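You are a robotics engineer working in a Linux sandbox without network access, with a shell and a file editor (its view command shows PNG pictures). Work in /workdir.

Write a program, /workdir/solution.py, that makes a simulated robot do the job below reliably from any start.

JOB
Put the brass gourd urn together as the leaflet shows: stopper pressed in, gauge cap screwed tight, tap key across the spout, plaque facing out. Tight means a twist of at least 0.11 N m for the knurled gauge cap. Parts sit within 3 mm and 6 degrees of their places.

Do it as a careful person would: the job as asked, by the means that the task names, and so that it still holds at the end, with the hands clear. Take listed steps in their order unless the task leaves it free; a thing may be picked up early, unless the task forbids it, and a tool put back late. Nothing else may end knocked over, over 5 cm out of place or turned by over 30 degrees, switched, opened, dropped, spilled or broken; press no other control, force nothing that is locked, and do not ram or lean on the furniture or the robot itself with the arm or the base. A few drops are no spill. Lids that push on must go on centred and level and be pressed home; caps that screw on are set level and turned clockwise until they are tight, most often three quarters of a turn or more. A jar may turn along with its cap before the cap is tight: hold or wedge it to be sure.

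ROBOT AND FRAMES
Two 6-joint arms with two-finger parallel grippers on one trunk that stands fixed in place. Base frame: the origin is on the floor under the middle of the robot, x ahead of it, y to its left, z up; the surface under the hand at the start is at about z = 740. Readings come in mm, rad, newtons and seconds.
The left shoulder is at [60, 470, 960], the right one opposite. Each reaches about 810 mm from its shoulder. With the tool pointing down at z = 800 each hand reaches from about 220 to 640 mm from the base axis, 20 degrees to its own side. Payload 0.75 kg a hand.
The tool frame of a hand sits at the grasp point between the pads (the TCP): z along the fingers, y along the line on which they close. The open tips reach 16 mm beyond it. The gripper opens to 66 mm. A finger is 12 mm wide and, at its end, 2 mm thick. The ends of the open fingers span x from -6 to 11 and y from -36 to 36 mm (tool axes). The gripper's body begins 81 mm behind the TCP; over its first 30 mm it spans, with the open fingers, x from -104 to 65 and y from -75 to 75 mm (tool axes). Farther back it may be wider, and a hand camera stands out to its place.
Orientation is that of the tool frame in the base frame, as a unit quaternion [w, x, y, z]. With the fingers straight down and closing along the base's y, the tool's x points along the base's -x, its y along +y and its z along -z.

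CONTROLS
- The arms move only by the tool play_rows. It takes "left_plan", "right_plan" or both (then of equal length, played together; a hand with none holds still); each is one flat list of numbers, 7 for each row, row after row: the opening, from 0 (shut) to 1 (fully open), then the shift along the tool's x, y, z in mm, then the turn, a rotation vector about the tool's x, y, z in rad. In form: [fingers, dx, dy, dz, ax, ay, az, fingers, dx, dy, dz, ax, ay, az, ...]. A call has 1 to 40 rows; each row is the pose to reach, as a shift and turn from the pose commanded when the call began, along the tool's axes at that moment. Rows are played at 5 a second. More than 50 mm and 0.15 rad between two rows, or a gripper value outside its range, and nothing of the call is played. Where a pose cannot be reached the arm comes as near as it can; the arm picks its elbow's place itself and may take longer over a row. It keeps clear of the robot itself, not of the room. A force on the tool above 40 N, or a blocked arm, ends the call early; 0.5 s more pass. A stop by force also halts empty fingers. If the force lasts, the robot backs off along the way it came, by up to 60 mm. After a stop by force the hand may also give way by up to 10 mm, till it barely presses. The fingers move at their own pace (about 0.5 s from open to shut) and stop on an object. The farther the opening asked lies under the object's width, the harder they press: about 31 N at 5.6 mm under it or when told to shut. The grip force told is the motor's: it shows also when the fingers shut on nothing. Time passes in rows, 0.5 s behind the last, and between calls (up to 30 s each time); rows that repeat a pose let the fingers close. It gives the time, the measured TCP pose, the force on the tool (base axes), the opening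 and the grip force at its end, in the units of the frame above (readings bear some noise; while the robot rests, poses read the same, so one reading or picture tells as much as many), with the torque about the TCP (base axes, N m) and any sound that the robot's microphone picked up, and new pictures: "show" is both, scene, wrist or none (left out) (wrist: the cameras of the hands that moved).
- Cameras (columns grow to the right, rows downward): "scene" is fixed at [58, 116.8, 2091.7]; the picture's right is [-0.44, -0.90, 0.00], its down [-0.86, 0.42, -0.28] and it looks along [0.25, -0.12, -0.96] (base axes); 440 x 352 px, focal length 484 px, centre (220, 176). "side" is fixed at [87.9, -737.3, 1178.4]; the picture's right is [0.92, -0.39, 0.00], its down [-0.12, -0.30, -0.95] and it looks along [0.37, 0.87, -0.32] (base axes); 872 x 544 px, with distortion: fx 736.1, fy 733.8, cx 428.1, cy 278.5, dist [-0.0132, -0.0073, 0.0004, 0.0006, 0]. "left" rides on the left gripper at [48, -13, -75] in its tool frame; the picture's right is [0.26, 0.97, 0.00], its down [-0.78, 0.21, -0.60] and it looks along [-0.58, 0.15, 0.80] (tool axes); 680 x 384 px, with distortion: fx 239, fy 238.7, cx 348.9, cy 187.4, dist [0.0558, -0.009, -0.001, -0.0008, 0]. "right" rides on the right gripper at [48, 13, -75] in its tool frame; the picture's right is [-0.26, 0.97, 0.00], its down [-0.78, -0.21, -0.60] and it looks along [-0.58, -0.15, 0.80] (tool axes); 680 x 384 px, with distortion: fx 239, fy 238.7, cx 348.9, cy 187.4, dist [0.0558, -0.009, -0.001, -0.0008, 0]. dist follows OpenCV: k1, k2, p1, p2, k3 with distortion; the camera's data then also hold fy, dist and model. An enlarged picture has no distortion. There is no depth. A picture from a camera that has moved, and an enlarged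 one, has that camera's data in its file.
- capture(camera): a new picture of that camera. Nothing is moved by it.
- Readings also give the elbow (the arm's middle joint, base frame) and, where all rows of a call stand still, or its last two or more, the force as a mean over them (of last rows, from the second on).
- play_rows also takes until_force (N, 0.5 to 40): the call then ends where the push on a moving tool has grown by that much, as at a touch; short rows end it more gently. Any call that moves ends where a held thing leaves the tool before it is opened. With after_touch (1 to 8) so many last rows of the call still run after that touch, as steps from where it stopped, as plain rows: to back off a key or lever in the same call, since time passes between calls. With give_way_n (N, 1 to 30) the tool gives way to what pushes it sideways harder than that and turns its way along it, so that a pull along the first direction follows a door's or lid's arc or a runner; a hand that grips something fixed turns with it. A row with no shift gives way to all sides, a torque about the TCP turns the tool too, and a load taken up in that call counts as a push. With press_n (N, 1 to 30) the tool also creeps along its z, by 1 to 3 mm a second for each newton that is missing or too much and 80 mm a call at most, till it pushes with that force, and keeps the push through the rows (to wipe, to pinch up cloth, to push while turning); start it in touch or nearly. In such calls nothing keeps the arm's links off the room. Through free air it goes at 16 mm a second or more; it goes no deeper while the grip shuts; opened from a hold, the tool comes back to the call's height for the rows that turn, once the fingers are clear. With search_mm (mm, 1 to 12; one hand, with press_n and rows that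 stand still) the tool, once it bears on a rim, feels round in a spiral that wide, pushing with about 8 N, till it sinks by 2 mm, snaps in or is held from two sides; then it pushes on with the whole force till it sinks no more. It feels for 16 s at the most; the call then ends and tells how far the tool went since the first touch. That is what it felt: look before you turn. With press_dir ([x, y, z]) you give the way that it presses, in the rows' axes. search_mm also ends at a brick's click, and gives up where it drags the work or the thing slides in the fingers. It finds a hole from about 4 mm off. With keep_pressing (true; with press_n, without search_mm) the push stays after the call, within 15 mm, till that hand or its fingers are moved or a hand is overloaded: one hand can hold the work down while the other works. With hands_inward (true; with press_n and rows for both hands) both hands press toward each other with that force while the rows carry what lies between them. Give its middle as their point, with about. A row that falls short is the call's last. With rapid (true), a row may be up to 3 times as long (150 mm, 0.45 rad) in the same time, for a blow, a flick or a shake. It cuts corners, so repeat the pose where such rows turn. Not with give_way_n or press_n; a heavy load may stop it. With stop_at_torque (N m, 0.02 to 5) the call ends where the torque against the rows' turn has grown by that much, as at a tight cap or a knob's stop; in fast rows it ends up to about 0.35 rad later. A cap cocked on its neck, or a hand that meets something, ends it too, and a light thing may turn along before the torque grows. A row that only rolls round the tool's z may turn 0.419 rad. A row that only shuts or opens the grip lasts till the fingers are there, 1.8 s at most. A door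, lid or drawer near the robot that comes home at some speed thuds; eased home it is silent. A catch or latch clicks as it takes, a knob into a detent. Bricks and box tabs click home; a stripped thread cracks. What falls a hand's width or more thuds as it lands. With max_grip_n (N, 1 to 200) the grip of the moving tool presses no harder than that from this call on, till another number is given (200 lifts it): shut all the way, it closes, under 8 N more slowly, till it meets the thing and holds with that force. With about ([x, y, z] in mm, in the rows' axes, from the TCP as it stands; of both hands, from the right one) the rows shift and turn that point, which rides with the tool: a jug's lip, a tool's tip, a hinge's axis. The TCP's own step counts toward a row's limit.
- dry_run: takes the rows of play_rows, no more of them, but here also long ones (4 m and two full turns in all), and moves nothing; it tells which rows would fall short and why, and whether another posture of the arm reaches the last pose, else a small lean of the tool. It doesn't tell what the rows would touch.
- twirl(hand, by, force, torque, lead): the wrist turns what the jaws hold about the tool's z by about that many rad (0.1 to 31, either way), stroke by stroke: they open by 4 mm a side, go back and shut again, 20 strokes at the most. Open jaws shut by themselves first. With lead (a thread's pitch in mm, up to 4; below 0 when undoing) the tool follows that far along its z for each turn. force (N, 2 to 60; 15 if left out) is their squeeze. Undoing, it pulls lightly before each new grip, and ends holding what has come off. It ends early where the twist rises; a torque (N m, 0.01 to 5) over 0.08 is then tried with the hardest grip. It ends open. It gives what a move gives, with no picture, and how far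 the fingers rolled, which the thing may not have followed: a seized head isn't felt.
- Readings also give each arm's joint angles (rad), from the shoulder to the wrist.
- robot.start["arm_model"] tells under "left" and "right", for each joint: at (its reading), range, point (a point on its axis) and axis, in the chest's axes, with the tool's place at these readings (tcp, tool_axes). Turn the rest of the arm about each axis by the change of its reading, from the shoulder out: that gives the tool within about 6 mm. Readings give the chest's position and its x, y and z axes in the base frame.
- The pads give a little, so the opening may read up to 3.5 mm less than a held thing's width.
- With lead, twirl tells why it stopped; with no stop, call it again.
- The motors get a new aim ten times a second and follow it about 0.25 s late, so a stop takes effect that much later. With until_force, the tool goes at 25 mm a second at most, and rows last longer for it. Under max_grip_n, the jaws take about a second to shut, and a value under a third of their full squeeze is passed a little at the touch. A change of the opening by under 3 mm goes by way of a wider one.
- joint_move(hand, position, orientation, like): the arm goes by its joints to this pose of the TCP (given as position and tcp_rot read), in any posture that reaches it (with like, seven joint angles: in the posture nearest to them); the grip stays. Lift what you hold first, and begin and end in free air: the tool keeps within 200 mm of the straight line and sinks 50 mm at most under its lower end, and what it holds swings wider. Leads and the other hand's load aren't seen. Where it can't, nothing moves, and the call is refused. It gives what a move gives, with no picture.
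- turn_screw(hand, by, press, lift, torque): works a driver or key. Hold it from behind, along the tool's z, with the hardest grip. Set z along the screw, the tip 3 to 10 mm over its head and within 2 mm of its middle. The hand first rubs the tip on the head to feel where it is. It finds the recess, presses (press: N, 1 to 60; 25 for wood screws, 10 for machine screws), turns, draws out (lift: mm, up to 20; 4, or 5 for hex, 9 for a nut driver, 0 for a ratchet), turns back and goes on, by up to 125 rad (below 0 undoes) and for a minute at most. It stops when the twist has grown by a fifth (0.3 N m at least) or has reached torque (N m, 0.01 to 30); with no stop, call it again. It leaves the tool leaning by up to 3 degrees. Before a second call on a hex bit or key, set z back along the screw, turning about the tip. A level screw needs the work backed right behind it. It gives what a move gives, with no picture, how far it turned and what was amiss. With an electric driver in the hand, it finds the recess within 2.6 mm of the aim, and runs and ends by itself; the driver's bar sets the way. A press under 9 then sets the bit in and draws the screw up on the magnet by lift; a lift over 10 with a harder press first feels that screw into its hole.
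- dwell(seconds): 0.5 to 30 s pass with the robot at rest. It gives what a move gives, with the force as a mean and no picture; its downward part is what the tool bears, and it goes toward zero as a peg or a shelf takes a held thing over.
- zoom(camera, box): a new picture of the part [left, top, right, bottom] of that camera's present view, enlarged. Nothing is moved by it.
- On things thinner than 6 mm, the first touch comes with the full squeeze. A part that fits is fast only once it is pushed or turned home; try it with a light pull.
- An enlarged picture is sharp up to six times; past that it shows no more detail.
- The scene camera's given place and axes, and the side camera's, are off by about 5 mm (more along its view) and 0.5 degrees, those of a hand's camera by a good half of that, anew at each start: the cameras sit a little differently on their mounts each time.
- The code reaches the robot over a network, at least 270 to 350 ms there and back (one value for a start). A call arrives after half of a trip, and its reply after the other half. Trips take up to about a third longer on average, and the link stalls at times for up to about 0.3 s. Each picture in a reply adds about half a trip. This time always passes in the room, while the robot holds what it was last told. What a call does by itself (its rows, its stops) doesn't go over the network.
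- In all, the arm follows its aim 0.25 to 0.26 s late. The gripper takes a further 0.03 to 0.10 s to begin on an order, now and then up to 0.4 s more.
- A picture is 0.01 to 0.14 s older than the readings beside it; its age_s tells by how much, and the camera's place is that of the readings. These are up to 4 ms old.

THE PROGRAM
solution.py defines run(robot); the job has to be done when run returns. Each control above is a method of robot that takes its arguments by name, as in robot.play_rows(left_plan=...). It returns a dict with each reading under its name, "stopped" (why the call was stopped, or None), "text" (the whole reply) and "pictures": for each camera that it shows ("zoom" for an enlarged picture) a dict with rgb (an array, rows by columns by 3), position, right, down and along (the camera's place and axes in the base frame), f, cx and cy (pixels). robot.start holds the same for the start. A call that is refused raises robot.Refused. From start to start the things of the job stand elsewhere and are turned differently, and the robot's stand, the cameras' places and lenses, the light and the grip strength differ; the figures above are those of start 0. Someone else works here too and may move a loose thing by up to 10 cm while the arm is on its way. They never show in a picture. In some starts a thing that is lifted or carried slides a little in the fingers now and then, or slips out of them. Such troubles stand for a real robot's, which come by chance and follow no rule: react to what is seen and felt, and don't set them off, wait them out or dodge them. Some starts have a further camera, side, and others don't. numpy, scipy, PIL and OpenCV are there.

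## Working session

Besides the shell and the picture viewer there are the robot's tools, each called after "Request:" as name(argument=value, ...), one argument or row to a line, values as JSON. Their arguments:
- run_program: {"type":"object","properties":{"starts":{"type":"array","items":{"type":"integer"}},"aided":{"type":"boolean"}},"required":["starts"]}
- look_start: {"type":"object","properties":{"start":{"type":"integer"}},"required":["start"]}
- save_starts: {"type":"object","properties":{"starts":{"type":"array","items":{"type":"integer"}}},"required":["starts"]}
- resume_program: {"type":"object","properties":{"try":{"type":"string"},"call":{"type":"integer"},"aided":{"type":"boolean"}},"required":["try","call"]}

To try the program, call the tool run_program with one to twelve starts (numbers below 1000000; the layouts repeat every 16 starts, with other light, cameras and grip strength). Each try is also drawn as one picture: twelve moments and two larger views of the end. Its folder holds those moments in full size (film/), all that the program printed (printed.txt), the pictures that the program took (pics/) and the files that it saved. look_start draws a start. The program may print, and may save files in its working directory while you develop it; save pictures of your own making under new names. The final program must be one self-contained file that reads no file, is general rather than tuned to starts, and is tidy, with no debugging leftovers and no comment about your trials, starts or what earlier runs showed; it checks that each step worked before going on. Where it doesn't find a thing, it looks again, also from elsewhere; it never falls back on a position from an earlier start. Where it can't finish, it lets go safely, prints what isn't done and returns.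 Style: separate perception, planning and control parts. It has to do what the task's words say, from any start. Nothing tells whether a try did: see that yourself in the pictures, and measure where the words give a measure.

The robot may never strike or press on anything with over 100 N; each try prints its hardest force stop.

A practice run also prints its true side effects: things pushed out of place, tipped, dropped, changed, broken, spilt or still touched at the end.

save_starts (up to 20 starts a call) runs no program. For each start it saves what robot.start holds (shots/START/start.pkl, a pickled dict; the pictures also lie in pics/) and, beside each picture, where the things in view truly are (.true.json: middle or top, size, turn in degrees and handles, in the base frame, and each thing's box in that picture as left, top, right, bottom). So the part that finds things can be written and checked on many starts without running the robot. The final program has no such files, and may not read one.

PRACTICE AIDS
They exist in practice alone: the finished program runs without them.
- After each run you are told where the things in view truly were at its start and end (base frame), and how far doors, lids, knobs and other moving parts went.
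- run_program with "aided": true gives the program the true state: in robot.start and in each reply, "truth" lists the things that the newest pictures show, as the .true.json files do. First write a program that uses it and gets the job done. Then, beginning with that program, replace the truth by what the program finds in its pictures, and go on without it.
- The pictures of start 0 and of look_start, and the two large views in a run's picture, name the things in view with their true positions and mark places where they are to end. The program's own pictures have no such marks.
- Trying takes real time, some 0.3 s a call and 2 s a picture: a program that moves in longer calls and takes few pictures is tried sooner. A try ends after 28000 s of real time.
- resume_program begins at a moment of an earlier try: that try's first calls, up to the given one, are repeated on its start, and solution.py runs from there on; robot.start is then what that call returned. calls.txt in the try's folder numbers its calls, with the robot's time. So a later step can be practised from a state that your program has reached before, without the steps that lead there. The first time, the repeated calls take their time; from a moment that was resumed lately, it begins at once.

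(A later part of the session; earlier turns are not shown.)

```bash
cd /workdir && cat src/a_geometry.py src/b_models.py src/c_kinematics.py
```

```text
"""Assembles the brass gourd urn with two arms, guided by their cameras."""
import copy
import heapq
import itertools
from dataclasses import dataclass, replace
from functools import cached_property, lru_cache, partial

import cv2
import numpy as np
from scipy.spatial import ConvexHull, cKDTree

# ======================================================================
# Geometry: poses are 4 x 4 matrices, lengths mm, angles rad
# ======================================================================

UP = np.array([0.0, 0.0, 1.0])
DEG = np.pi / 180
CREASE, RIM, LINE = range(3)        # kinds of edges


def unit(v):
    v = np.asarray(v, float)
    return v / np.maximum(np.linalg.norm(v, axis=-1, keepdims=True), 1e-12)


def rot(vector):
    return cv2.Rodrigues(np.asarray(vector, float))[0]


def rot_vector(R):
    w = 0.5 * np.array([R[2, 1] - R[1, 2], R[0, 2] - R[2, 0], R[1, 0] - R[0, 1]])
    sine, cosine = np.linalg.norm(w), 0.5 * (np.trace(R) - 1)
    if cosine < -0.99:
        return cv2.Rodrigues(np.ascontiguousarray(R))[0].ravel()
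    return w if sine < 1e-9 else w * np.arctan2(sine, cosine) / sine


def rot_x(a):
    c, s = np.cos(a), np.sin(a)
    return np.array([[1, 0, 0], [0, c, -s], [0, s, c]])


def rot_y(a):
    c, s = np.cos(a), np.sin(a)
    return np.array([[c, 0, s], [0, 1, 0], [-s, 0, c]])


def rot_z(a):
    c, s = np.cos(a), np.sin(a)
    return np.array([[c, -s, 0], [s, c, 0], [0, 0, 1]])


def pose(R=None, p=(0, 0, 0)):
    T = np.eye(4)
    if R is not None:
        T[:3, :3] = R
    T[:3, 3] = p
    return T


def shift(x, y, z):
    return pose(None, (x, y, z))


def inverse(T):
    return pose(T[:3, :3].T, -T[:3, :3].T @ T[:3, 3])


def apply(T, points):
    return np.asarray(points, float) @ T[:3, :3].T + T[:3, 3]


def from_six(v):
    return pose(rot(v[3:]), v[:3])


def to_six(T):
    return np.concatenate([T[:3, 3], rot_vector(T[:3, :3])])


def adjoint(T):
    """Turns a small move in the pose's own axes into a twist of its parent's frame."""
    A = np.zeros((6, 6))
    A[:3, :3] = A[3:, 3:] = T[:3, :3]
    A[:3, 3:] = np.cross(T[:3, 3], T[:3, :3].T).T
    return A


def spin(angle):
    return pose(rot_z(angle))


def raised(T, height):
    return shift(0, 0, height) @ T


def between(A, B, part):
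    return pose(A[:3, :3] @ rot(part * rot_vector(A[:3, :3].T @ B[:3, :3])), A[:3, 3] + part * (B - A)[:3, 3])


def wrap(angle, period=2 * np.pi):
    return (angle + period / 2) % period - period / 2


def heading(T):
    return np.arctan2(T[1, 0], T[0, 0])


def lean(T):
    """Angle between a pose's z axis and the vertical."""
    return np.arccos(np.clip(T[2, 2], -1, 1))


def upright(T):
    return lean(T) < 15 * DEG


def spread(counts):
    """For items with these sample counts: each sample's item and its fraction along it."""
    item = np.repeat(np.arange(len(counts)), counts)
    first = np.repeat(np.cumsum(counts) - counts, counts)
    return item, (np.arange(len(item)) - first + 0.5) / counts[item]


class Lathe:
    """Solid of revolution. The profile (r, z) runs counter-clockwise; `soft` vertices show no crease,
    `marks` show one however flat they are, and `lines` carry a thin printed line."""

    def __init__(self, profile, frame=None, paint="brass", soft=(), marks=(), lines=()):
        self.frame = np.eye(4) if frame is None else frame
        self.paint = paint
        self.start = np.array(profile, float)
        self.run = np.roll(self.start, -1, 0) - self.start
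        self.length = np.linalg.norm(self.run, axis=1)
        self.normal = np.column_stack([self.run[:, 1], -self.run[:, 0]]) / self.length[:, None]
        before = np.roll(self.normal, 1, 0)
        self.turn = np.arctan2(before[:, 0] * self.normal[:, 1] - before[:, 1] * self.normal[:, 0],
                               np.sum(before * self.normal, 1))
        self.bisector = unit(before + self.normal)
        self.crease = np.abs(self.turn) > 55 * DEG
        self.crease[list(soft)] = False
        self.crease[[*marks, *lines]] = True
        self.kind = np.where(np.isin(np.arange(len(profile)), lines), LINE, CREASE)
        low, high = self.start[:, 1].min(), self.start[:, 1].max()
        self.centre = apply(self.frame, (0, 0, (low + high) / 2))
        self.radius = np.hypot(self.start[:, 0], self.start[:, 1] - (low + high) / 2).max()
        self.corner = np.array([0, low - 30])
        cells = np.round(2 * (self.start - self.corner)).astype(np.int32)
        inside = cv2.fillPoly(np.zeros(cells.max(0)[::-1] + 60, np.uint8), [cells], 1)
        self.field = (cv2.distanceTransform(1 - inside, cv2.DIST_L2, 0) - cv2.distanceTransform(inside, cv2.DIST_L2, 0)
                      + inside) / 2

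    def moved(self, T):
        twin = copy.copy(self)
        twin.frame, twin.centre = T @ self.frame, apply(T, self.centre)
        return twin

    def distance(self, points):
        p = apply(inverse(self.frame), points)
        cell = 2 * (np.column_stack([np.hypot(p[:, 0], p[:, 1]), p[:, 2]]) - self.corner)
        held = np.clip(cell, 0, np.array(self.field.shape[::-1]) - 1)
        column, row = np.round(held).astype(int).T
        return self.field[row, column] + 0.4 * np.linalg.norm(cell - held, axis=1)

    def surface(self, step):
        """Points and outward normals all over the solid."""
        index, along = spread(np.ceil(self.length / step).astype(int))
        r = self.start[index, 0] + self.run[index, 0] * along
        ring, part = spread(np.ceil(2 * np.pi * r / step).astype(int))
        where = index[ring], along[ring], 2 * np.pi * part
        return self.place(*where), self.directions(*where)[1]

    def place(self, index, along, azimuth):
        r, z = (self.start[index] + self.run[index] * along[:, None]).T
        return apply(self.frame, np.column_stack([r * np.cos(azimuth), r * np.sin(azimuth), z]))

    def pick(self, eye, step):
        """Chooses samples on the creases and the outline as seen from `eye`, and tells their kinds."""
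        eye = apply(inverse(self.frame), eye)
        distance, bearing = np.hypot(eye[0], eye[1]), np.arctan2(eye[1], eye[0])
        (r, z), (nr, nz) = self.start.T, self.normal.T
        level = nr * r + nz * (z - eye[2])
        ring, part = spread(np.where(r > 0, np.maximum(2 * np.pi * r / step, 8), 0).astype(int))
        across = distance * np.cos(2 * np.pi * part)
        front, front_before = nr[ring] * across > level[ring], nr[ring - 1] * across > level[ring - 1]
        rim = (front != front_before) & (self.turn[ring] > 0)
        keep = rim | (front & front_before & self.crease[ring])
        grazed = (nr > 1e-3) & (np.abs(level) < nr * distance)
        side, along = spread(np.where(grazed, np.round(self.length / step), 0).astype(int))
        offset = np.arccos(np.clip(level[side] / (nr[side] * distance), -1, 1))
        where = (np.concatenate([ring[keep], side, side]),
                 np.concatenate([np.zeros(keep.sum()), along, along]),
                 bearing + np.concatenate([2 * np.pi * part[keep], offset, -offset]))
        return where, np.concatenate([np.where(rim, RIM, self.kind[ring])[keep], np.full(2 * len(side), RIM)])

    def directions(self, index, along, azimuth):
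        """Tangents and outward normals of the samples."""
        c, s, on_ring = np.cos(azimuth), np.sin(azimuth), (along == 0)[:, None]
        dr, dz = (self.run[index] / self.length[index, None]).T
        nr, nz = np.where(on_ring, self.bisector[index], self.normal[index]).T
        tangent = np.where(on_ring, np.column_stack([-s, c, 0 * c]), np.column_stack([dr * c, dr * s, dz]))
        return tangent @ self.frame[:3, :3].T, np.column_stack([nr * c, nr * s, nz]) @ self.frame[:3, :3].T

    def first_hit(self, eye, points):
        """Where each ray from the eye (0) through its point (1) first meets the solid."""
        back = inverse(self.frame)
        eye = apply(back, eye)
        ray = apply(back, points) - eye
        (r, z), (nr, nz) = self.start.T, self.normal.T
        level, dz = nr * r + nz * (z - eye[2]), ray[:, 2:]
        a = nr ** 2 * np.sum(ray[:, :2] ** 2, 1)[:, None] - (nz * dz) ** 2
        b = nr ** 2 * (ray[:, :2] @ eye[:2])[:, None] + level * nz * dz
        c = nr ** 2 * (eye[:2] @ eye[:2]) - level ** 2
        square = np.where(np.abs(nr) < 1e-6, 0, b * b - a * c)
        best = np.full(len(ray), np.inf)
        for sign in (-1, 1):
            t = (-b + sign * np.sqrt(np.abs(square))) / np.where(np.abs(a) < 1e-12, 1e-12, a)
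            hit_r = np.hypot(eye[0] + t * ray[:, :1], eye[1] + t * ray[:, 1:2]) - r
            hit_z = eye[2] + t * dz - z
            along = (hit_r * self.run[:, 0] + hit_z * self.run[:, 1]) / self.length ** 2
            good = (square >= 0) & (t > 0) & (along >= 0) & (along <= 1) & (np.abs(hit_r * nr + hit_z * nz) < 0.01)
            best = np.minimum(best, np.where(good, t, np.inf).min(1))
        return best


class Block:
    """Convex solid, the hull of the given corners."""

    def __init__(self, corners, frame=None, paint="brass"):
        self.corners = np.array(corners, float) if frame is None else apply(frame, corners)
        self.paint = paint
        hull = ConvexHull(self.corners)
        self.planes, self.faces = hull.equations, self.corners[hull.simplices]
        self.sides = np.unique(self.planes.round(6), axis=0)
        edges = [(*np.delete(hull.simplices[f], k), f, g)
                 for f, row in enumerate(hull.neighbors) for k, g in enumerate(row)
                 if f < g and self.planes[f, :3] @ self.planes[g, :3] < 0.9999]
        self.a, self.b, self.f, self.g = np.array(edges).T
        self.length = np.linalg.norm(self.corners[self.a] - self.corners[self.b], axis=1)
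        self.crease = np.sum(self.planes[self.f, :3] * self.planes[self.g, :3], 1) < 0.5
        self.centre = (self.corners.min(0) + self.corners.max(0)) / 2
        self.radius = np.linalg.norm(self.corners - self.centre, axis=1).max()

    def moved(self, T):
        return Block(self.corners, T, self.paint)

    def distance(self, points):
        return (points @ self.sides[:, :3].T + self.sides[:, 3]).max(1)

    def surface(self, step):
        points, normals = [], []
        for face, plane in zip(self.faces, self.planes):
            n = int(np.linalg.norm(face - np.roll(face, 1, 0), axis=1).max() / step * 1.5) + 1
            mix = np.array([(i, j, n - i - j) for i in range(n + 1) for j in range(n + 1 - i)]) / n
            points.append(mix @ face)
            normals.append(np.tile(plane[:3], (len(mix), 1)))
        points, normals = np.vstack([self.corners] + points), np.vstack([unit(self.corners - self.centre)] + normals)
        _, first = np.unique(np.floor(points / step), axis=0, return_index=True)
        return points[first], normals[first]

    def place(self, index, along):
        return self.corners[self.a[index]] * (1 - along[:, None]) + self.corners[self.b[index]] * along[:, None]

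    def pick(self, eye, step):
        front = self.planes[:, :3] @ eye + self.planes[:, 3] > 0
        rim = front[self.f] != front[self.g]
        shown = (rim | (front[self.f] & self.crease)) & (self.length > 2)
        index, along = spread(np.where(shown, np.round(self.length / step), 0).astype(int))
        return (index, along), np.where(rim, RIM, CREASE)[index]

    def directions(self, index, along):
        return (unit(self.corners[self.b[index]] - self.corners[self.a[index]]),
                unit(self.planes[self.f[index], :3] + self.planes[self.g[index], :3]))

    def first_hit(self, eye, points):
        height = self.sides[:, :3] @ eye + self.sides[:, 3]
        rate = (points - eye) @ self.sides[:, :3].T
        t = -height / np.where(np.abs(rate) < 1e-9, 1e-9, rate)
        enter, leave = np.where(rate < -1e-9, t, 0).max(1), np.where(rate >= -1e-9, t, np.inf).min(1)
        return np.where((enter < leave) & (enter > 0), enter, np.inf)


def box(xs, ys, zs, frame=None, paint="brass", rounded=0.0):
    corners = np.array(list(itertools.product(xs, ys, zs)), float)
    if rounded:
        out = np.sign(corners - corners.mean(0))
        ways = unit([w for w in itertools.product((0, 1), repeat=3) if any(w)])
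        corners = np.concatenate([corners + rounded * out * (w - 1) for w in ways])
    return Block(corners, frame, paint)


def rod(start, end, radius):
    way = unit(np.subtract(end, start))
    side = unit(np.cross(way, UP if abs(way[2]) < 0.9 else (1, 0, 0)))
    ring = [radius * (np.cos(a) * side + np.sin(a) * np.cross(way, side)) for a in np.arange(6) * np.pi / 3]
    return Block([np.add(p, r) for p in (start, end) for r in ring], paint="dark")


def first_hits(solids, eye, points):
    """Per ray from the eye through a point: the nearest hit (1 is the point) and the solid's number."""
    ray = points - eye
    way = unit(ray)
    best, which = np.full(len(points), np.inf), np.full(len(points), -1)
    for number, solid in enumerate(solids):
        to_centre = solid.centre - eye
        near = np.flatnonzero(to_centre @ to_centre - (way @ to_centre) ** 2 < solid.radius ** 2)
        if len(near):
            t = solid.first_hit(eye, points[near])
            closer = t < best[near]
            best[near[closer]], which[near[closer]] = t[closer], number
    return best, which
# ======================================================================
# Models: the shapes of the kit, its surroundings and the grippers
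# ======================================================================

TABLE_Z = 740.0
PLATFORM_X, PLATFORM_Z = 170.0, 838.0       # the front and top of what the robot's arms stand on
TAP_R, GAUGE_R, HOLDER_R, HOLDER_BEARING = 98.5, 96.5, 100.2, -135 * DEG


class Shape:
    """A rigid group of solids. Its origin is the middle of its foot, with z up."""

    def __init__(self, solids, round_=False, step=5.0):
        self.solids, self.round = solids, round_
        self.cloud = np.vstack([s.surface(step)[0] for s in solids])
        self.low, self.high = self.cloud.min(0), self.cloud.max(0)
        self.centre = (self.low + self.high) / 2
        self.radius = np.linalg.norm(self.cloud - self.centre, axis=1).max()

    def resting(self, tilt):
        """Its pose when it rests on the plane z = 0, tilted by so many degrees, with its middle over the origin."""
        T = pose(rot_x(tilt * DEG))
        return shift(*-apply(T, self.centre)[:2], -apply(T, self.cloud)[:, 2].min()) @ T

    def shows(self, points, rim):
        """Which of its edge samples are true enough to be matched."""
        return np.ones(len(points), bool)

    def distance(self, points, cap):
        """Signed distances of the points from the shape, as far as they are under `cap`."""
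        best = np.full(len(points), float(cap))
        near = np.flatnonzero(np.maximum(self.low - points, points - self.high).max(1) < cap)
        for solid in self.solids if len(near) else ():
            close = near[np.linalg.norm(points[near] - solid.centre, axis=1) < solid.radius + cap]
            best[close] = np.minimum(best[close], solid.distance(points[close]))
        return best


def urn_shape():
    belly = [(0, 17), (41, 17), (41, 24), (46.4, 28), (51.6, 32), (56.6, 36), (63.2, 44), (67.2, 52), (70, 60),
             (71.9, 70), (71.5, 80), (69, 90), (65.2, 100), (60.8, 108), (54.2, 116), (46.3, 122), (38.2, 128),
             (34, 131), (28, 131), (28, 30), (0, 30)]
    tap, gauge, holder = shift(0, -TAP_R, 0), shift(GAUGE_R, 0, 0), spin(HOLDER_BEARING)
    pipe = pose(rot_x(np.pi / 2), (0, 0, 52.4))
    solids = [
        Lathe([(0, 0), (76, 0), (76, 15.9), (73.8, 18.1), (0, 18.1)], paint="wood"),
        Lathe(belly, soft=(1, 17, 18, 19)),
        Lathe([(28.6, 130.7), (36.1, 130.7), (36.1, 136), (30.1, 136), (30.1, 148), (28.6, 148)], soft=(0,)),
        Lathe([(0, 39.9), (12.4, 39.9), (12.4, 65.5), (8.9, 65.5), (7.5, 62.5), (7.5, 41), (0, 41)], tap,
              soft=(5,), marks=(3,)),
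        Lathe([(0, 55), (5.4, 55), (5.4, 87), (0, 87)], pipe, soft=(1, 2)),
        Lathe([(0, 110), (4.9, 110), (4.9, 121), (0, 121)], pipe, soft=(1, 2)),
        Lathe([(0, 37.3), (4.9, 37.3), (4.9, 45.4), (0, 45.4)], shift(0, -128.1, 0), soft=(2,)),
        Lathe([(6.8, 103.8), (13.5, 103.8), (13.5, 109.8), (9.2, 109.8), (9.2, 117.9), (7.7, 117.9), (6.8, 116)],
              gauge, marks=(5,)),
        Lathe([(0, 44.5), (10.6, 44.5), (10.6, 59.5), (8.8, 59.5), (7, 56.5), (7, 47), (0, 47)], gauge,
              soft=(5,), marks=(3,)),
        box((55, 84), (-4.3, 4.3), (103.8, 108.9)),
        box((50, 87), (-4.3, 4.3), (48, 52.1)),
        box((60, 109.2), (-29, 29), (3.4, 10.9), holder, "wood")]
    for side in (1, -1):
        solids.append(box((93.6, 106.9), (26.4 * side, 29 * side), (10.9, 27.2), holder))
        for x, inward in ((93.6, 1), (106.9, -1)):
            lip = ((0, 10.9), (3, 10.9), (3, 20), (1, 27.2), (0, 27.2))
            solids.append(Block([(x + inward * t, side * y, z) for t, z in lip for y in (22.1, 26.4)], holder))
    return Shape(solids, step=8)


def turned(*profiles):
    return Shape([Lathe(profile, paint=paint, **rest) for profile, paint, rest in profiles], round_=True)


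def leaflet_shape():
    board = pose(rot_y(30 * DEG))
    return Shape([box((0, 2), (-210, 210), (0, 305), board, "pale")], step=25)


SHAPES = {
    "urn": urn_shape(),
    "rack": Shape([box((-25, 125), (-18, 18), (0, 21.7), paint="wood")], step=8),
    "stand": Shape([box((-19.5, 19.5), (-16, 16), (0, 4), paint="wood")]
                   + [box((7.4 * a, 19.5 * a), (3.6 * b, 16 * b), (4, 13.7), paint="wood")
                      for a in (1, -1) for b in (1, -1)]),
    "leaflet": leaflet_shape(),
    "stem": turned(([(0, 0), (21.5, 0), (23, 2), (23, 5), (6.5, 15), (5, 17.5), (5, 81.8), (11, 81.8), (11, 84.8),
                     (5, 84.8), (5, 160.5), (2, 165), (0, 165)], "steel", dict(soft=(4, 5, 6, 9)))),
    "basket": turned(([(5.7, 0), (22.4, 0), (24.95, 3.5), (24.95, 37.9), (24.95, 55), (23.3, 55), (23.3, 3),
                       (7.15, 3), (7.15, 50), (5.65, 50)], "steel", dict(marks=(3,)))),
    "disc": turned(([(5.7, 0), (24.95, 0), (24.95, 3), (11, 3), (11, 17), (5.7, 17)], "steel", {})),
    "dome": turned(([(31, 0), (35.1, 0), (35.1, 12), (38.4, 16), (41.7, 20), (45.6, 25), (48.3, 31), (49.3, 37),
                     (49.2, 44), (47.9, 52), (44.5, 60), (37.6, 68), (27.1, 76), (19.3, 82), (16.5, 87),
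                     (16.5, 104), (14.7, 104), (14, 100), (14, 80), (31, 55)], "brass", dict(marks=(2,)))),
    "stopper": turned(([(0, 0), (11, 0), (15, 10), (0, 10)], "dark", dict(soft=(2,))),
                      ([(0, 10), (17.9, 10), (17.9, 13.6), (13, 15.8), (8, 17.5), (8, 27.7), (10.3, 31.3),
                        (10.3, 33.4), (8, 37.5), (0, 39)], "brass", dict(soft=range(3, 9), marks=(2,)))),
    "cap": turned(([(9.3, 0), (13.55, 0), (13.55, 34.9), (10.8, 36.8), (0, 37), (0, 30), (9.3, 30)],
                   "brass", dict(marks=(2,)))),
    "key": Shape([Lathe([(0, 0), (5.5, 0), (6.9, 2), (6.9, 24.6), (9, 24.7), (5, 27.8), (5, 33), (0, 33)],
                        soft=(3, 5, 6)),
                  box((-20.1, 20.1), (-6, 6), (31.8, 46.8), paint="dark", rounded=3.0)]),
    "tube": turned(([(0, 0), (5, 0), (6, 1)] + [(6, z) for z in range(25, 66, 10)] + [(6, 89), (5, 90), (0, 90)],
                    "pale", dict(marks=(1, 9), lines=range(3, 8)))),
    "plaque": Shape([box((-24.8, 24.8), (-3, 3), (0, 43.7), paint="red")]),
}


PLATFORM = Shape([box((-200, PLATFORM_X), (-700, 700), (TABLE_Z, PLATFORM_Z))], step=200)
FULL_OPENING = 66.0
PAD = np.array([3.0, 0.0, 8.0])     # where a part is held, in the tool's axes
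ANY_WAY = tuple(np.arange(36) * 10 * DEG)


@dataclass(frozen=True)
class Grip:
    height: float               # of the held point, on the part's axis
    width: float
    bearings: tuple = ANY_WAY   # ways the tool may point, in the part's axes; all leave the part looking alike

    @property
    def opening(self):
        return min(self.width + 16, FULL_OPENING)


@dataclass(frozen=True)
class Mouth:
    """A place where a part has to find its way in or over something."""
    height: float               # of the part above its seat
    guide: str = "urn"          # the thing whose top it is centred on
    snug: bool = True           # from here on the part is led, and the hand only follows


@dataclass(frozen=True, eq=False)
class Part:
    name: str
    seat: np.ndarray            # its finished pose, in the urn's axes
    mouths: tuple
    grips: tuple
    depth: float                # how much lower it is gripped where there is room for that
    mass: float
    rests: tuple                # tilts about its x axis (degrees) at which it stays on the table
    low_grips: tuple = ()       # for turning it over
    leans: tuple = (0.0,)       # tilts about its x axis with which it still goes in
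    proud: float = 0.0          # how high above the seat it rests before it is pressed or screwed home
    exact: bool = True


ALONG, ACROSS = (0, np.pi), (np.pi / 2, -np.pi / 2)
PARTS = {part.name: part for part in (      # in the leaflet's order
    Part("stem", shift(0, 0, 30), (Mouth(118, snug=False), Mouth(7)), (Grip(150, 10),), 14, 0.05, (0, 97),
         (Grip(62, 10), Grip(28, 10), Grip(4, 46))),
    Part("basket", shift(0, 0, 115), (Mouth(80, "stem", False), Mouth(33)), (Grip(49, 50),), 6, 0.04, (0, 90, 180),
         (Grip(25, 50),)),
    Part("disc", shift(0, 0, 170), (Mouth(25, "basket"),), (Grip(15, 22),), 1.5, 0.03, (0, 72, 135, 180),
         (Grip(1.5, 50),)),
    Part("dome", shift(0, 0, 136), (Mouth(59, snug=False), Mouth(12)), (Grip(99, 33),), 3, 0.15, (0, 75, 100, 125, 180)),
    Part("stopper", shift(0, 0, 230), (Mouth(10, "dome"),), (Grip(33.5, 20),), 5.5, 0.03, (0, 55, 111), proud=2),
    Part("key", shift(0, -TAP_R, 43.8), (Mouth(21.7),), (Grip(42, 12, ALONG), Grip(43, 40, ACROSS)), 3.5, 0.03,
         (0, 92, 180), (Grip(14, 14, ACROSS),)),
    Part("tube", shift(GAUGE_R, 0, 50), (Mouth(68),), (Grip(83, 12),), 4, 0.02, (0, 90)),
    Part("cap", shift(GAUGE_R, 0, 110), (Mouth(30, "tube", False), Mouth(8)), (Grip(28, 27),), 8, 0.03, (0, 90, 180),
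         proud=4.3),
    Part("plaque", spin(HOLDER_BEARING) @ shift(HOLDER_R, 0, 10.9) @ spin(np.pi / 2), (Mouth(16.3),),
         tuple(Grip(36, 50 if k % 2 else 6, (k * np.pi / 2,)) for k in range(4)), 5, 0.02, (0, -90, 90),
         tuple(Grip(14, 50, (bearing,)) for bearing in ACROSS), leans=(0.0, 2 * DEG, 4 * DEG)))}


@dataclass(frozen=True)
class Crank:
    """A fitting by which the urn can be towed."""
    bearing: float
    radius: float
    grip: Grip


INWARD = tuple(np.pi + np.array([0, 20, -20, 40, -40]) * DEG)
CRANKS = (Crank(-np.pi / 2, TAP_R, Grip(59, 25, INWARD)), Crank(0, GAUGE_R, Grip(109, 27, INWARD)),
          Crank(0, GAUGE_R, Grip(55, 21, INWARD)))


class Jaws(Shape):
    """Both fingers' wedges and knuckles. Only their outer outline is true enough to be matched."""

    def __init__(self, opening):
        super().__init__([solid.moved(shift(0, side * opening / 2, 0)) for side in (1, -1)
                          for solid in finger_solids(side)[:2]], step=20)

    def shows(self, points, rim):
        return rim & ((points[:, 2] > -33) | ((points[:, 2] < -36) & (points[:, 0] > 19.5)))


def finger_solids(side):
    """One finger of a shut gripper: the wedge, the knuckle and the carriage."""
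    sections = ((16, (-1.6, 8.5), (-0.4, 0.4)), (-35, (-19.2, 18.7), (4.3, 22.8)))
    return [Block([(x, side * y, z) for z, xs, ys in sections for x in xs for y in ys], paint="dark"),
            Lathe([(0, 6), (8.3, 6), (8.3, 25.5), (0, 25.5)], pose(rot_x(-side * np.pi / 2), (18.6, 0, -48.7)), "dark"),
            box((-24, 19), (5 * side, 26 * side), (-72, -38), paint="dark")]


FINGERS = {side: Shape(finger_solids(side), step=6) for side in (1, -1)}
FINGERTIPS = {side: Shape([Block([(x, side * y, z) for z, xs, ys in ((16, (-1.6, 8.5), (0, 1.5)),
                                                                     (-4, (-8.5, 12.5), (1.4, 9.2)))
                                  for x in xs for y in ys])], step=2.5) for side in (1, -1)}
PALM = [Shape([solid], step=10) for solid in (
    box((-27, 27), (-76, 76), (-102, -73), paint="dark"),
    box((-45, 28), (-26, 26), (-150, -102), paint="dark"),
    box((-28, 28), (-32, 32), (-222, -150), paint="dark"),
    Block([(x, y, z) for x, z in ((-118, -118), (-104, -86), (-70, -106), (-78, -138), (-45, -138), (-45, -118))
           for y in (-25, 25)], paint="dark"))]
LENS = {side: Shape([box((44, 66), (side, -27 * side), (-97, -72), paint="dark")], step=8) for side in (1, -1)}
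# ======================================================================
# Kinematics of one arm
# ======================================================================

UPPER_ARM, FOREARM, HAND_LENGTH = np.array([60.0, 0, 300]), 300.0, 199.7
TOOL_AXES = np.array([[0, 0, 1.0], [0, 1, 0], [-1, 0, 0]])
LOW_LIMIT = np.array([-2.9, -1.7, 0.15, -2.9, 0.22, -2.95])
HIGH_LIMIT = np.array([2.9, 1.21, 2.9, 2.9, 1.8, 2.95])


def tool_pose(point, bearing, tilt):
    """The tool with its pads at `point`, leaning by `tilt` from straight down toward `bearing`.
    The jaws close level, and the camera is on the lower side."""
    R = rot_z(bearing) @ rot_y(np.pi / 2 - tilt) @ TOOL_AXES
    return pose(R, point) @ shift(*-PAD)


class Kinematics:
    def __init__(self, shoulder):
        self.shoulder = np.asarray(shoulder, float)

    def chain(self, q):
        """The tool's pose, and each joint's axis and place."""
        base = rot_z(q[0])
        elbow = self.shoulder + base @ rot_y(q[1]) @ UPPER_ARM
        forearm = base @ rot_y(q[1] + q[2] - np.pi / 2)
        wrist = elbow + FOREARM * forearm[:, 0]
        hand = forearm @ rot_x(q[3]) @ rot_y(q[4])
        axes = np.array([UP, base[:, 1], base[:, 1], forearm[:, 0], hand[:, 1], hand[:, 0]])
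        places = np.array([self.shoulder, self.shoulder, elbow, wrist, wrist, wrist])
        return pose(hand @ rot_x(q[5]) @ TOOL_AXES, wrist + HAND_LENGTH * hand[:, 0]), axes, places

    def tool(self, q):
        return self.chain(q)[0]

    def twists(self, q):
        """6 x 6: the twist that each joint gives."""
        _, axes, places = self.chain(q)
        return np.vstack([np.cross(places, axes).T, axes.T])

    def refine(self, q, T, sigma):
        """Corrects rounded joint readings by a reading T of the tool's pose, good to `sigma`."""
        here = self.tool(q)
        J = adjoint(inverse(here)) @ self.twists(q) / sigma[:, None]
        return q + np.linalg.solve(J.T @ J + np.eye(6) / 1e-3 ** 2, J.T @ (to_six(inverse(here) @ T) / sigma))

    def weight_torques(self, q, load=0.0):
        """The torque (N m) with which gravity turns each joint."""
        T, axes, places = self.chain(q)
        masses = ((0.8, 2, 0.3 * places[1] + 0.7 * places[2]), (0.75, 4, 0.5 * (places[2] + places[3])),
                  (0.7, 6, apply(T, (-10, 0, -130))), (load, 6, T[:3, 3]))
        torques = np.zeros(6)
        for mass, joints, centre in masses:
            torques[:joints] -= 9.81e-3 * mass * np.cross(axes, centre - places)[:joints, 2]
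        return torques

    def solve(self, T, slack=0.0):
        """Joint angles for the pose, elbow up; None beyond the working range widened by `slack`."""
        hand = T[:3, :3] @ TOOL_AXES.T
        x, y, z = T[:3, 3] - HAND_LENGTH * hand[:, 0] - self.shoulder
        upper, out = np.linalg.norm(UPPER_ARM), np.hypot(x, y)
        span = np.hypot(out, z)
        if not 100 < span < upper + FOREARM - 0.5:
            return None
        slope = np.arctan2(out, z) - np.arccos((upper ** 2 + span ** 2 - FOREARM ** 2) / (2 * upper * span))
        pitch = np.arctan2(upper * np.cos(slope) - z, out - upper * np.sin(slope))
        waist, shoulder = np.arctan2(y, x), slope - np.arctan2(UPPER_ARM[0], UPPER_ARM[2])
        M = (rot_z(waist) @ rot_y(pitch)).T @ hand
        q = np.array([waist, shoulder, pitch + np.pi / 2 - shoulder, np.arctan2(M[1, 0], -M[2, 0]),
                      np.arccos(np.clip(M[0, 0], -1, 1)), np.arctan2(M[0, 1], M[0, 2])])
        strained = span > upper + FOREARM - 18 + 100 * slack
        return None if strained or np.any(q < LOW_LIMIT - slack) or np.any(q > HIGH_LIMIT + slack) else q
```

```bash
cd /workdir && cat src/d_belief.py src/e_vision.py
```

```text
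# ======================================================================
# Perception I: one joint estimate of all poses and of the arms' and cameras' errors
# ======================================================================


class Belief:
    """Kalman filter over the small errors of every frame."""

    def __init__(self):
        self.cov = np.zeros((0, 0))
        self.frames = []

    def enrol(self, frame, sigma):
        size = len(self.cov)
        self.cov = np.pad(self.cov, (0, len(sigma)))
        self.cov[size:, size:] = np.diag(np.square(sigma))
        self.frames.append(frame)
        return slice(size, len(self.cov))

    def relation(self, camera, thing):
        """The thing's pose in the camera's axes, and how it depends on the errors."""
        return inverse(camera.pose) @ thing.pose, adjoint(inverse(thing.pose)) @ (thing.jacobian() - camera.jacobian())

    def observe(self, camera, thing, seen, info, pull):
        """Takes in a measured relation: quadratic cost with `info` and `pull` about the pose `seen`."""
        applied = np.zeros(len(self.cov))
        for _ in range(3):
            now, J = self.relation(camera, thing)
            gain = self.cov @ J.T @ np.linalg.inv(np.eye(6) + info @ J @ self.cov @ J.T)
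            total = gain @ (pull - info @ (to_six(inverse(seen) @ now) - J @ applied))
            for frame in self.frames:
                frame.correct((total - applied)[frame.span])
            applied = total
        self.cov -= gain @ info @ J @ self.cov
        self.cov = (self.cov + self.cov.T) / 2


def remember(objects):
    """A function that puts the objects back into their present state."""
    states = [(vars(item), {key: value.copy() if isinstance(value, np.ndarray) else value
                            for key, value in vars(item).items()}) for item in objects]
    return lambda: [live.update(state) for live, state in states]


def sigmas(level, height, tilt, turn):
    return np.array([level, level, height, tilt * DEG, tilt * DEG, turn * DEG])


class Frame:
    """A pose held relative to a parent frame (None: the robot's base)."""

    def __init__(self, belief, parent, local, sigma):
        self.belief, self.parent, self.local = belief, parent, local
        self.span = belief.enrol(self, sigma)

    @property
    def pose(self):
        return self.local if self.parent is None else self.parent.pose @ self.local

    def jacobian(self):
        J = np.zeros((6, len(self.belief.cov))) if self.parent is None else self.parent.jacobian()
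        J[:, self.span] += adjoint(self.pose)
        return J

    def correct(self, error):
        self.local = self.local @ from_six(error)

    def doubt(self, sigma, about=None):
        """Covariance, in the frame's axes, of a move given in the axes of the pose `about`."""
        A = np.eye(6) if about is None else adjoint(inverse(self.pose) @ about)
        return A @ np.diag(np.square(sigma)) @ A.T

    def loosen(self, cov):
        self.belief.cov[self.span, self.span] += cov

    def put(self, parent, T, sigma, about=None):
        """Starts afresh at the base-frame pose T."""
        self.parent, self.local = parent, inverse(parent.pose) @ T
        self.belief.cov[self.span, :] = self.belief.cov[:, self.span] = 0
        self.loosen(self.doubt(sigma, about))

    def hand_to(self, parent):
        """Changes the parent and keeps all that is known."""
        T, F = self.pose, np.eye(len(self.belief.cov))
        F[self.span] = adjoint(inverse(T)) @ (self.jacobian() - parent.jacobian())
        self.belief.cov = F @ self.belief.cov @ F.T
        self.parent, self.local = parent, inverse(parent.pose) @ T


class Thing(Frame):
    """`mishaps` are the shifts that it may suffer unseen where it now is, each as a covariance and its log odds.
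    `doubts` counts the steps with it that failed, `denials` the last looks in a row that found its place empty."""

    def __init__(self, belief, name):
        super().__init__(belief, None, np.eye(4), np.zeros(6))
        self.name, self.shape = name, SHAPES[name]
        self.known, self.doubts, self.denials, self.mishaps = False, 0, 0, []

    def cloud(self):
        return apply(self.pose, self.shape.cloud)

    def middle(self):
        return apply(self.pose, self.shape.centre)

    def reframe(self, T):
        """Takes the pose T, in its present axes, for its own: it has been mistaken for its mirror image."""
        A, cov = adjoint(inverse(T)), self.belief.cov
        self.local, self.mishaps = self.local @ T, [(A @ mishap @ A.T, odds) for mishap, odds in self.mishaps]
        cov[self.span, :] = A @ cov[self.span, :]
        cov[:, self.span] = cov[:, self.span] @ A.T


class Hand:
    """Where a gripper truly is: the joint readings, plus joint offsets, bending under weight
    and a remainder that changes as the arm moves on."""

    REMAINDER = np.array([0.9, 0.9, 0.9, 0.25 * DEG, 0.25 * DEG, 0.25 * DEG])

    def __init__(self, belief, name, kinematics, q):
        self.belief, self.name, self.kinematics = belief, name, kinematics
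        self.side = 1 if name == "left" else -1
        self.errors = np.zeros(18)
        self.span = belief.enrol(self, np.concatenate([
            np.array([1.5, 1.5, 1.5, 2.5, 2.5, 2.5, 0, 0.2, 0.4, 1.5, 1.0, 0]) * DEG, self.REMAINDER]))
        self.opening, self.load = FULL_OPENING, 0.0
        self.camera = self.held = self.grip = None
        self.q = self.q_looked = q
        self.correct(0)

    def bent(self, q):
        return q + self.errors[:6] + self.errors[6:12] * self.kinematics.weight_torques(q, self.load)

    def pose_at(self, q):
        return self.kinematics.tool(self.bent(q)) @ from_six(self.errors[12:])

    def joints_for(self, T, slack=0.0):
        """The joint readings at which the tool is truly at T."""
        q = self.kinematics.solve(T @ inverse(from_six(self.errors[12:])), slack)
        return None if q is None else 2 * q - self.bent(q)

    def read(self, q):
        self.q = q
        self.pose = self.pose_at(q)

    def correct(self, error):
        self.errors += error
        self.read(self.q)

    def jacobian(self):
        twists = self.kinematics.twists(self.bent(self.q))
        J = np.zeros((6, len(self.belief.cov)))
        J[:, self.span] = np.hstack([twists, twists * self.kinematics.weight_torques(self.q, self.load),
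                                     adjoint(self.pose)])
        return J

    def age(self):
        """Lets the remainder fade by the way that the arm has gone since the last picture."""
        way = np.linalg.norm((self.q - self.q_looked) * (1, 1, 1, 0.5, 0.5, 0.3))
        kept = np.exp(-(way / 0.6) ** 2 - 0.015 * (way > 0.002))
        last, cov = slice(self.span.stop - 6, self.span.stop), self.belief.cov
        cov[last, :] *= kept
        cov[:, last] *= kept
        cov[last, last] += np.diag((1 - kept ** 2) * self.REMAINDER ** 2)
        self.errors[12:] *= kept
        self.q_looked = self.q
        self.read(self.q)

    def strain(self, amount=1.5):
        """Allows for a contact force, come or gone, that bends the arm unseen."""
        last = slice(self.span.stop - 6, self.span.stop)
        self.belief.cov[last, last] += np.diag((amount * self.REMAINDER) ** 2)

    def pieces(self, opening=None):
        """The gripper's shapes with their places in the tool's axes."""
        half = (self.opening if opening is None else opening) / 2
        return ([(FINGERS[side], shift(0, side * half, 0)) for side in (1, -1)]
                + [(shape, np.eye(4)) for shape in PALM + [LENS[self.side]]])

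    def links(self, q=None):
        """Shoulder, elbow and wrist."""
        return self.kinematics.chain(self.bent(self.q if q is None else q))[2][1:4]

    def limbs(self):
        shoulder, elbow, wrist = self.links()
        return Shape([rod(shoulder, elbow, 45), rod(elbow, wrist, 40)], step=200)
# ======================================================================
# Perception II: matching a shape's edges to a picture
# ======================================================================

BINS = 8
EDGE_ERROR, EDGE_RUN = 0.2, 20.0    # an edge may show this far off its model, alike over this length


def camera_pose(picture):
    u, _, vt = np.linalg.svd(np.column_stack([picture["right"], picture["down"], picture["along"]]))
    return pose(u @ vt, picture["position"])


def root(cov):
    values, vectors = np.linalg.eigh(cov)
    return vectors * np.sqrt(np.maximum(values, 0))


class View:
    """An undistorted picture, with the frame of the camera that took it."""

    def __init__(self, picture, camera):
        self.camera, self.focal = camera, float(picture["f"])
        self.centre = np.array([picture["cx"], picture["cy"]]) - 0.5
        self.rgb = picture["rgb"]
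        self.size = np.array(self.rgb.shape[1::-1])
        self.lab = cv2.GaussianBlur(cv2.cvtColor(self.rgb.astype(np.float32) / 255, cv2.COLOR_RGB2Lab), (0, 0), 0.8)
        self.maps = {}

    def project(self, points):
        return points[..., :2] / np.maximum(points[..., 2:], 1) * self.focal + self.centre

    def inside(self, pixels, border=4):
        return np.all((pixels > border) & (pixels < self.size - 1 - border), -1)

    def sample(self, image, pixels):
        pixels = np.asarray(pixels, np.float32)
        return cv2.remap(image, pixels[..., 0], pixels[..., 1], cv2.INTER_LINEAR, borderMode=cv2.BORDER_REPLICATE)

    @cached_property
    def tints(self):
        """Masks of what is brass-coloured, dark and colourful, judged against the table's grey."""
        rgb = cv2.GaussianBlur(self.rgb, (0, 0), 1.2).astype(np.float32) + 4
        few = rgb[::6, ::6].reshape(-1, 3)
        few = few[np.ptp(few, axis=1) < 0.25 * few.max(1)]
        grey = np.median(few[few.sum(1) >= np.percentile(few.sum(1), 70)], 0)
        red, green, blue = cv2.split(rgb / grey.astype(np.float32))
        high, low = np.maximum(red, np.maximum(green, blue)), np.minimum(red, np.minimum(green, blue))
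        colourful = (low < 0.62 * high) & (high > 0.3)
        return {"brass": (blue < 0.62 * green) & (green > 0.6 * red) & (green < 1.05 * red), "dark": green < 0.6,
                "colourful": colourful, "plain": ~colourful}

    @cached_property
    def gaps(self):
        """For each of some directions: how far each pixel lies from an edge that runs that way."""
        smooth = cv2.GaussianBlur(self.lab, (0, 0), 0.8)
        gx, gy = cv2.Sobel(smooth, -1, 1, 0, scale=1 / 8), cv2.Sobel(smooth, -1, 0, 1, scale=1 / 8)
        xx, xy, yy = (cv2.transform(a * b, np.ones((1, 3))) for a, b in ((gx, gx), (gx, gy), (gy, gy)))
        angle, strength = 0.5 * np.arctan2(2 * xy, xx - yy), np.sqrt(xx + yy)
        floor = 100 * max(0.5, 2.5 * np.median(strength[::4, ::4]))
        edges = cv2.Canny(*((100 * strength * f(angle)).astype(np.int16) for f in (np.cos, np.sin)),
                          floor, 1.8 * floor, L2gradient=True) > 0
        gaps = []
        for k in range(BINS):
            others = np.ones(edges.shape, np.uint8)
            others[edges] = np.abs(wrap(angle[edges] - k * np.pi / BINS, np.pi)) > 21 * DEG
            gaps.append(np.minimum(4 * cv2.distanceTransform(others, cv2.DIST_L2, 3), 255).astype(np.uint8))
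        return gaps

    def closeness(self, tolerance):
        """Per direction and pixel: how much nearer an edge is than is usual round there."""
        level = round(3 * np.log2(tolerance))
        if level not in self.maps:
            width = 2 ** (level / 3)
            table = np.round(127 * np.exp(-0.5 * (np.arange(256) / 4 / width) ** 2)).astype(np.uint8)
            near = [cv2.LUT(gap, table) for gap in self.gaps]
            usual = [cv2.blur(n, (int(10 * width) + 15,) * 2) for n in near]
            self.maps = {level: np.array([n.astype(np.int8) - (0.7 * u).astype(np.int8) for n, u in zip(near, usual)])}
            self.maps[level][:, [0, -1]] = self.maps[level][:, :, [0, -1]] = 0
        return self.maps[level]

    def rate(self, columns, rows, normals, tolerance):
        """Rates placings of an outline: one line of columns and rows for each."""
        width, height = self.size
        bins = np.round(np.arctan2(normals[:, 1], normals[:, 0]) * BINS / np.pi).astype(np.int32) % BINS
        cell = np.clip(rows + 0.5, 0, height - 1).astype(np.int32) + bins * np.int32(height)
        cell = cell * np.int32(width) + np.clip(columns + 0.5, 0, width - 1).astype(np.int32)
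        return self.closeness(tolerance).ravel()[cell].mean(1, dtype=np.float32) / 127

    def peaks(self, pixels, normals, lines, reach):
        """The strongest edges, or dark lines, across each sample: their offsets and how much each is to be trusted."""
        steps = np.arange(-reach - 2, reach + 3.0)
        across = pixels[:, None] + steps[:, None] * normals[:, None]
        tangent = (normals @ [[0, 1], [-1, 0]])[:, None]
        profile = sum(self.sample(self.lab, across + k * tangent) for k in range(-2, 3)) / 5
        slope = np.linalg.norm(profile[:, 2:] - profile[:, :-2], axis=2) / 2
        light = profile @ np.array([1, -1, 0], np.float32)
        dip = cv2.GaussianBlur(light, (13, 1), 3, borderType=cv2.BORDER_REPLICATE) - light
        slope[lines] = dip[lines, 1:-1]
        before, here, after = slope[:, :-2], slope[:, 1:-1], slope[:, 2:]
        strength = np.where((here > before) & (here >= after), here, 0)
        offset = steps[2:-2] + 0.5 * (before - after) / np.minimum(before - 2 * here + after, -1e-6)
        best = np.argsort(-strength, 1)[:, :4]
        offset, strength = np.take_along_axis(offset, best, 1), np.take_along_axis(strength, best, 1)
        return offset, np.clip((strength - 0.4) / 1.6, 0, 1) ** 0.7 * (strength / (strength[:, :1] + 1e-6)) ** 0.3


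def uncovered(points, covers):
    """Which points (camera's axes) are not behind one of the covers, given as (shape, pose)."""
    free, ways = np.ones(len(points), bool), unit(points)
    for shape, T in covers:
        centre = apply(T, shape.centre)
        near = np.flatnonzero(free & (centre @ centre - (ways @ centre) ** 2 < shape.radius ** 2))
        if len(near):
            back = inverse(T)
            free[near] = first_hits(shape.solids, back[:3, 3], apply(back, points[near]))[0] > 0.998
    return free


class Outline:
    """The edges that a view should show of a shape at the pose T (camera's axes)."""

    def __init__(self, view, shape, T, covers=(), samples=400):
        eye = inverse(T)[:3, 3]
        scale = max(apply(T, shape.centre)[2], 50) / view.focal
        step = np.clip(15 * shape.radius / samples, 4 * scale, 12 * scale + 1500 / samples)
        found = []
        for solid in shape.solids:
            where, kinds = solid.pick(eye, step)
            found.append((solid.place(*where), *solid.directions(*where), kinds))
        points, tangents, outward, kinds = map(np.concatenate, zip(*found))
        seen, rim = apply(T, points), kinds == RIM
        keep = np.flatnonzero((seen[:, 2] > 25) & view.inside(view.project(seen)) & shape.shows(points, rim))
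        keep = keep[first_hits(shape.solids, eye, points[keep] + 0.25 * outward[keep])[0] > 0.9995]
        keep = keep[uncovered(apply(T, points[keep] + 0.25 * outward[keep]), covers)]
        self.points, self.seen, self.count = points[keep], seen[keep], len(keep)
        self.pixels, self.lines = view.project(self.seen), kinds[keep] == LINE
        self.length, self.extent = self.count * step, self.count * step / scale
        self.worth = 1 / (1 + EDGE_RUN / step * (EDGE_ERROR / scale / 1.2) ** 2)
        lens = np.concatenate([np.tile(np.eye(2), (self.count, 1, 1)), -self.seen[:, :2, None] / self.seen[:, 2:, None]], 2)
        lens = lens @ T[:3, :3] * (view.focal / self.seen[:, 2, None, None])
        self.normals = unit(np.einsum("nij,nj->ni", lens, tangents[keep])) @ [[0, -1], [1, 0]]
        self.motion = np.concatenate([lens, np.cross(self.points[:, None], lens)], 2)
        self.across = np.einsum("ni,nij->nj", self.normals, self.motion)
        self.swell = rim[keep] * np.sign(np.sum(self.across[:, :3] * outward[keep], 1)) * np.hypot(0.25, 0.1 / scale)

    def some(self, count):
        return np.linspace(0, self.count - 1, min(count, self.count)).astype(int)


def distinct_best(scores, places, apart, count):
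    """The numbers of the best scores whose places lie apart."""
    scores, best = scores.copy(), []
    while len(best) < count and scores.max() > (0.6 * best[0][0] if best else 0):
        best.append((scores.max(), scores.argmax()))
        scores[np.linalg.norm(places - places[best[-1][1]], axis=1) < apart] = 0
    return [number for _, number in best]


def likely_moves(view, outline, cov, budget=60000):
    """Tries a grid of moves within the covariance: the best few, and the grid's tolerance in pixels."""
    L, some = root(cov), outline.some(110)
    _, sizes, modes = np.linalg.svd(outline.across @ L / np.sqrt(outline.count), full_matrices=False)
    tolerance = 1.3
    while np.prod(2 * np.round(3 * sizes / tolerance) + 1) > budget:
        tolerance *= 1.15
    counts = np.round(3 * sizes / tolerance)
    grid = np.stack(np.meshgrid(*(np.arange(-n, n + 1) for n in counts)), -1).reshape(-1, 6) * tolerance
    unlikely = np.sum((grid / np.maximum(sizes, tolerance / 2)) ** 2, 1)
    grid, unlikely = grid[unlikely < 13], unlikely[unlikely < 13]
    moves = (grid / np.maximum(sizes, 1e-6) @ modes @ L.T).astype(np.float32)
    columns, rows = (moves @ outline.motion[some, k].T.astype(np.float32) + outline.pixels[some, k].astype(np.float32)
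                     for k in (0, 1))
    scores = view.rate(columns, rows, outline.normals[some], tolerance) - 0.003 * unlikely
    return moves[distinct_best(scores, grid, 2.5 * tolerance, 3)].astype(float), tolerance


class Match:
    """Draws a shape from the pose `start` onto the picture's edges, held by the covariance about `expected`."""

    def __init__(self, view, shape, start, expected, cov, covers, tolerance):
        self.pose, self.support, self.mishap = start, 0.0, 0 * cov
        prior = np.eye(7)
        prior[:6, :6] = np.linalg.inv(cov + np.diag(sigmas(0.02, 0.02, 0.02, 0.02) ** 2))
        for reach, fine in ((int(2.5 * tolerance) + 3, 1.5), (4, 0.9)):
            self.outline = outline = Outline(view, shape, self.pose, covers)
            if outline.count < 15:
                return
            offsets, trust = view.peaks(outline.pixels, outline.normals, outline.lines, reach)
            J, move = np.column_stack([outline.across, outline.swell]), np.zeros(7)
            drawn = prior @ np.append(to_six(inverse(self.pose) @ expected), 0)
            for width in np.geomspace(max(reach / 2.5, fine), fine, 6):
                weights = trust * np.exp(-0.5 * ((offsets - (J @ move)[:, None]) / width) ** 2)
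                best = np.arange(outline.count), weights.argmax(1)
                weighted = J.T * weights[best] / max(width, 1.2) ** 2
                info, pull = weighted @ J, weighted @ offsets[best]
                move = np.linalg.solve(info + prior, pull + drawn)
            self.anchor, self.pose = self.pose, self.pose @ from_six(move[:6])
        self.weights, self.support = weights[best], float(weights[best].mean())
        share = info[:6, 6] / (info[6, 6] + 1)
        info, pull = info[:6, :6] - np.outer(share, info[6, :6]), pull[:6] - share * pull[6]
        damping = np.linalg.inv(np.eye(6) / outline.worth + info @ self.model_error(outline.points.mean(0)))
        self.info, self.pull = damping @ info, damping @ pull

    def model_error(self, middle):
        A = adjoint(shift(*middle))
        cov = A @ np.diag(sigmas(0.1, 0.1, 0.15, 0.15) ** 2) @ A.T
        sight = 0.002 * (middle - inverse(self.pose)[:3, 3])
        cov[:3, :3] += np.outer(sight, sight)
        return cov

    def plausibility(self, expected, cov):
        """Log likelihood of such a match, if the thing lay within the covariance about `expected`."""
        before, found = (to_six(inverse(self.anchor) @ T) for T in (expected, self.pose))
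        gain = (found - before) @ (self.pull - self.info @ (found + before) / 2)
        slope, widened = self.pull - self.info @ before, np.eye(6) + self.info @ cov
        return 0.5 * (slope @ cov @ np.linalg.solve(widened, slope) - np.linalg.slogdet(widened)[1]) - gain


def best_match(view, shape, expected, cov, covers, mishaps=()):
    """The most credible match: within the covariance, or widened by one of the mishaps, each given
    as a covariance and its log odds. None if the view shows too little of the shape."""
    outline = Outline(view, shape, expected, covers)
    if outline.count < 15 or outline.extent < 90:
        return None
    cases, matches = [(0 * cov, 0.0), *mishaps], []
    for mishap, _ in cases:
        if all(match.support < 0.85 for match in matches):
            moves, tolerance = likely_moves(view, outline, cov + mishap)
            for rank, move in enumerate(moves if len(moves) else np.zeros((1, 6))):
                apart = [outline.across @ (move - to_six(inverse(expected) @ match.pose)) for match in matches]
                if rank == 0 or all(np.sqrt(np.mean(gap ** 2)) > tolerance for gap in apart):
                    matches.append(Match(view, shape, expected @ from_six(move), expected, cov + mishap, covers, tolerance))
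    weight = min(outline.length / 5, 120)
    rated = [(weight * match.support + match.plausibility(expected, cov + mishap) + odds, match, mishap)
             for match in matches if match.support > 0 for mishap, odds in cases]
    if not rated:
        return matches[0]
    _, best, best.mishap = max(rated, key=lambda entry: entry[0])
    return best
```

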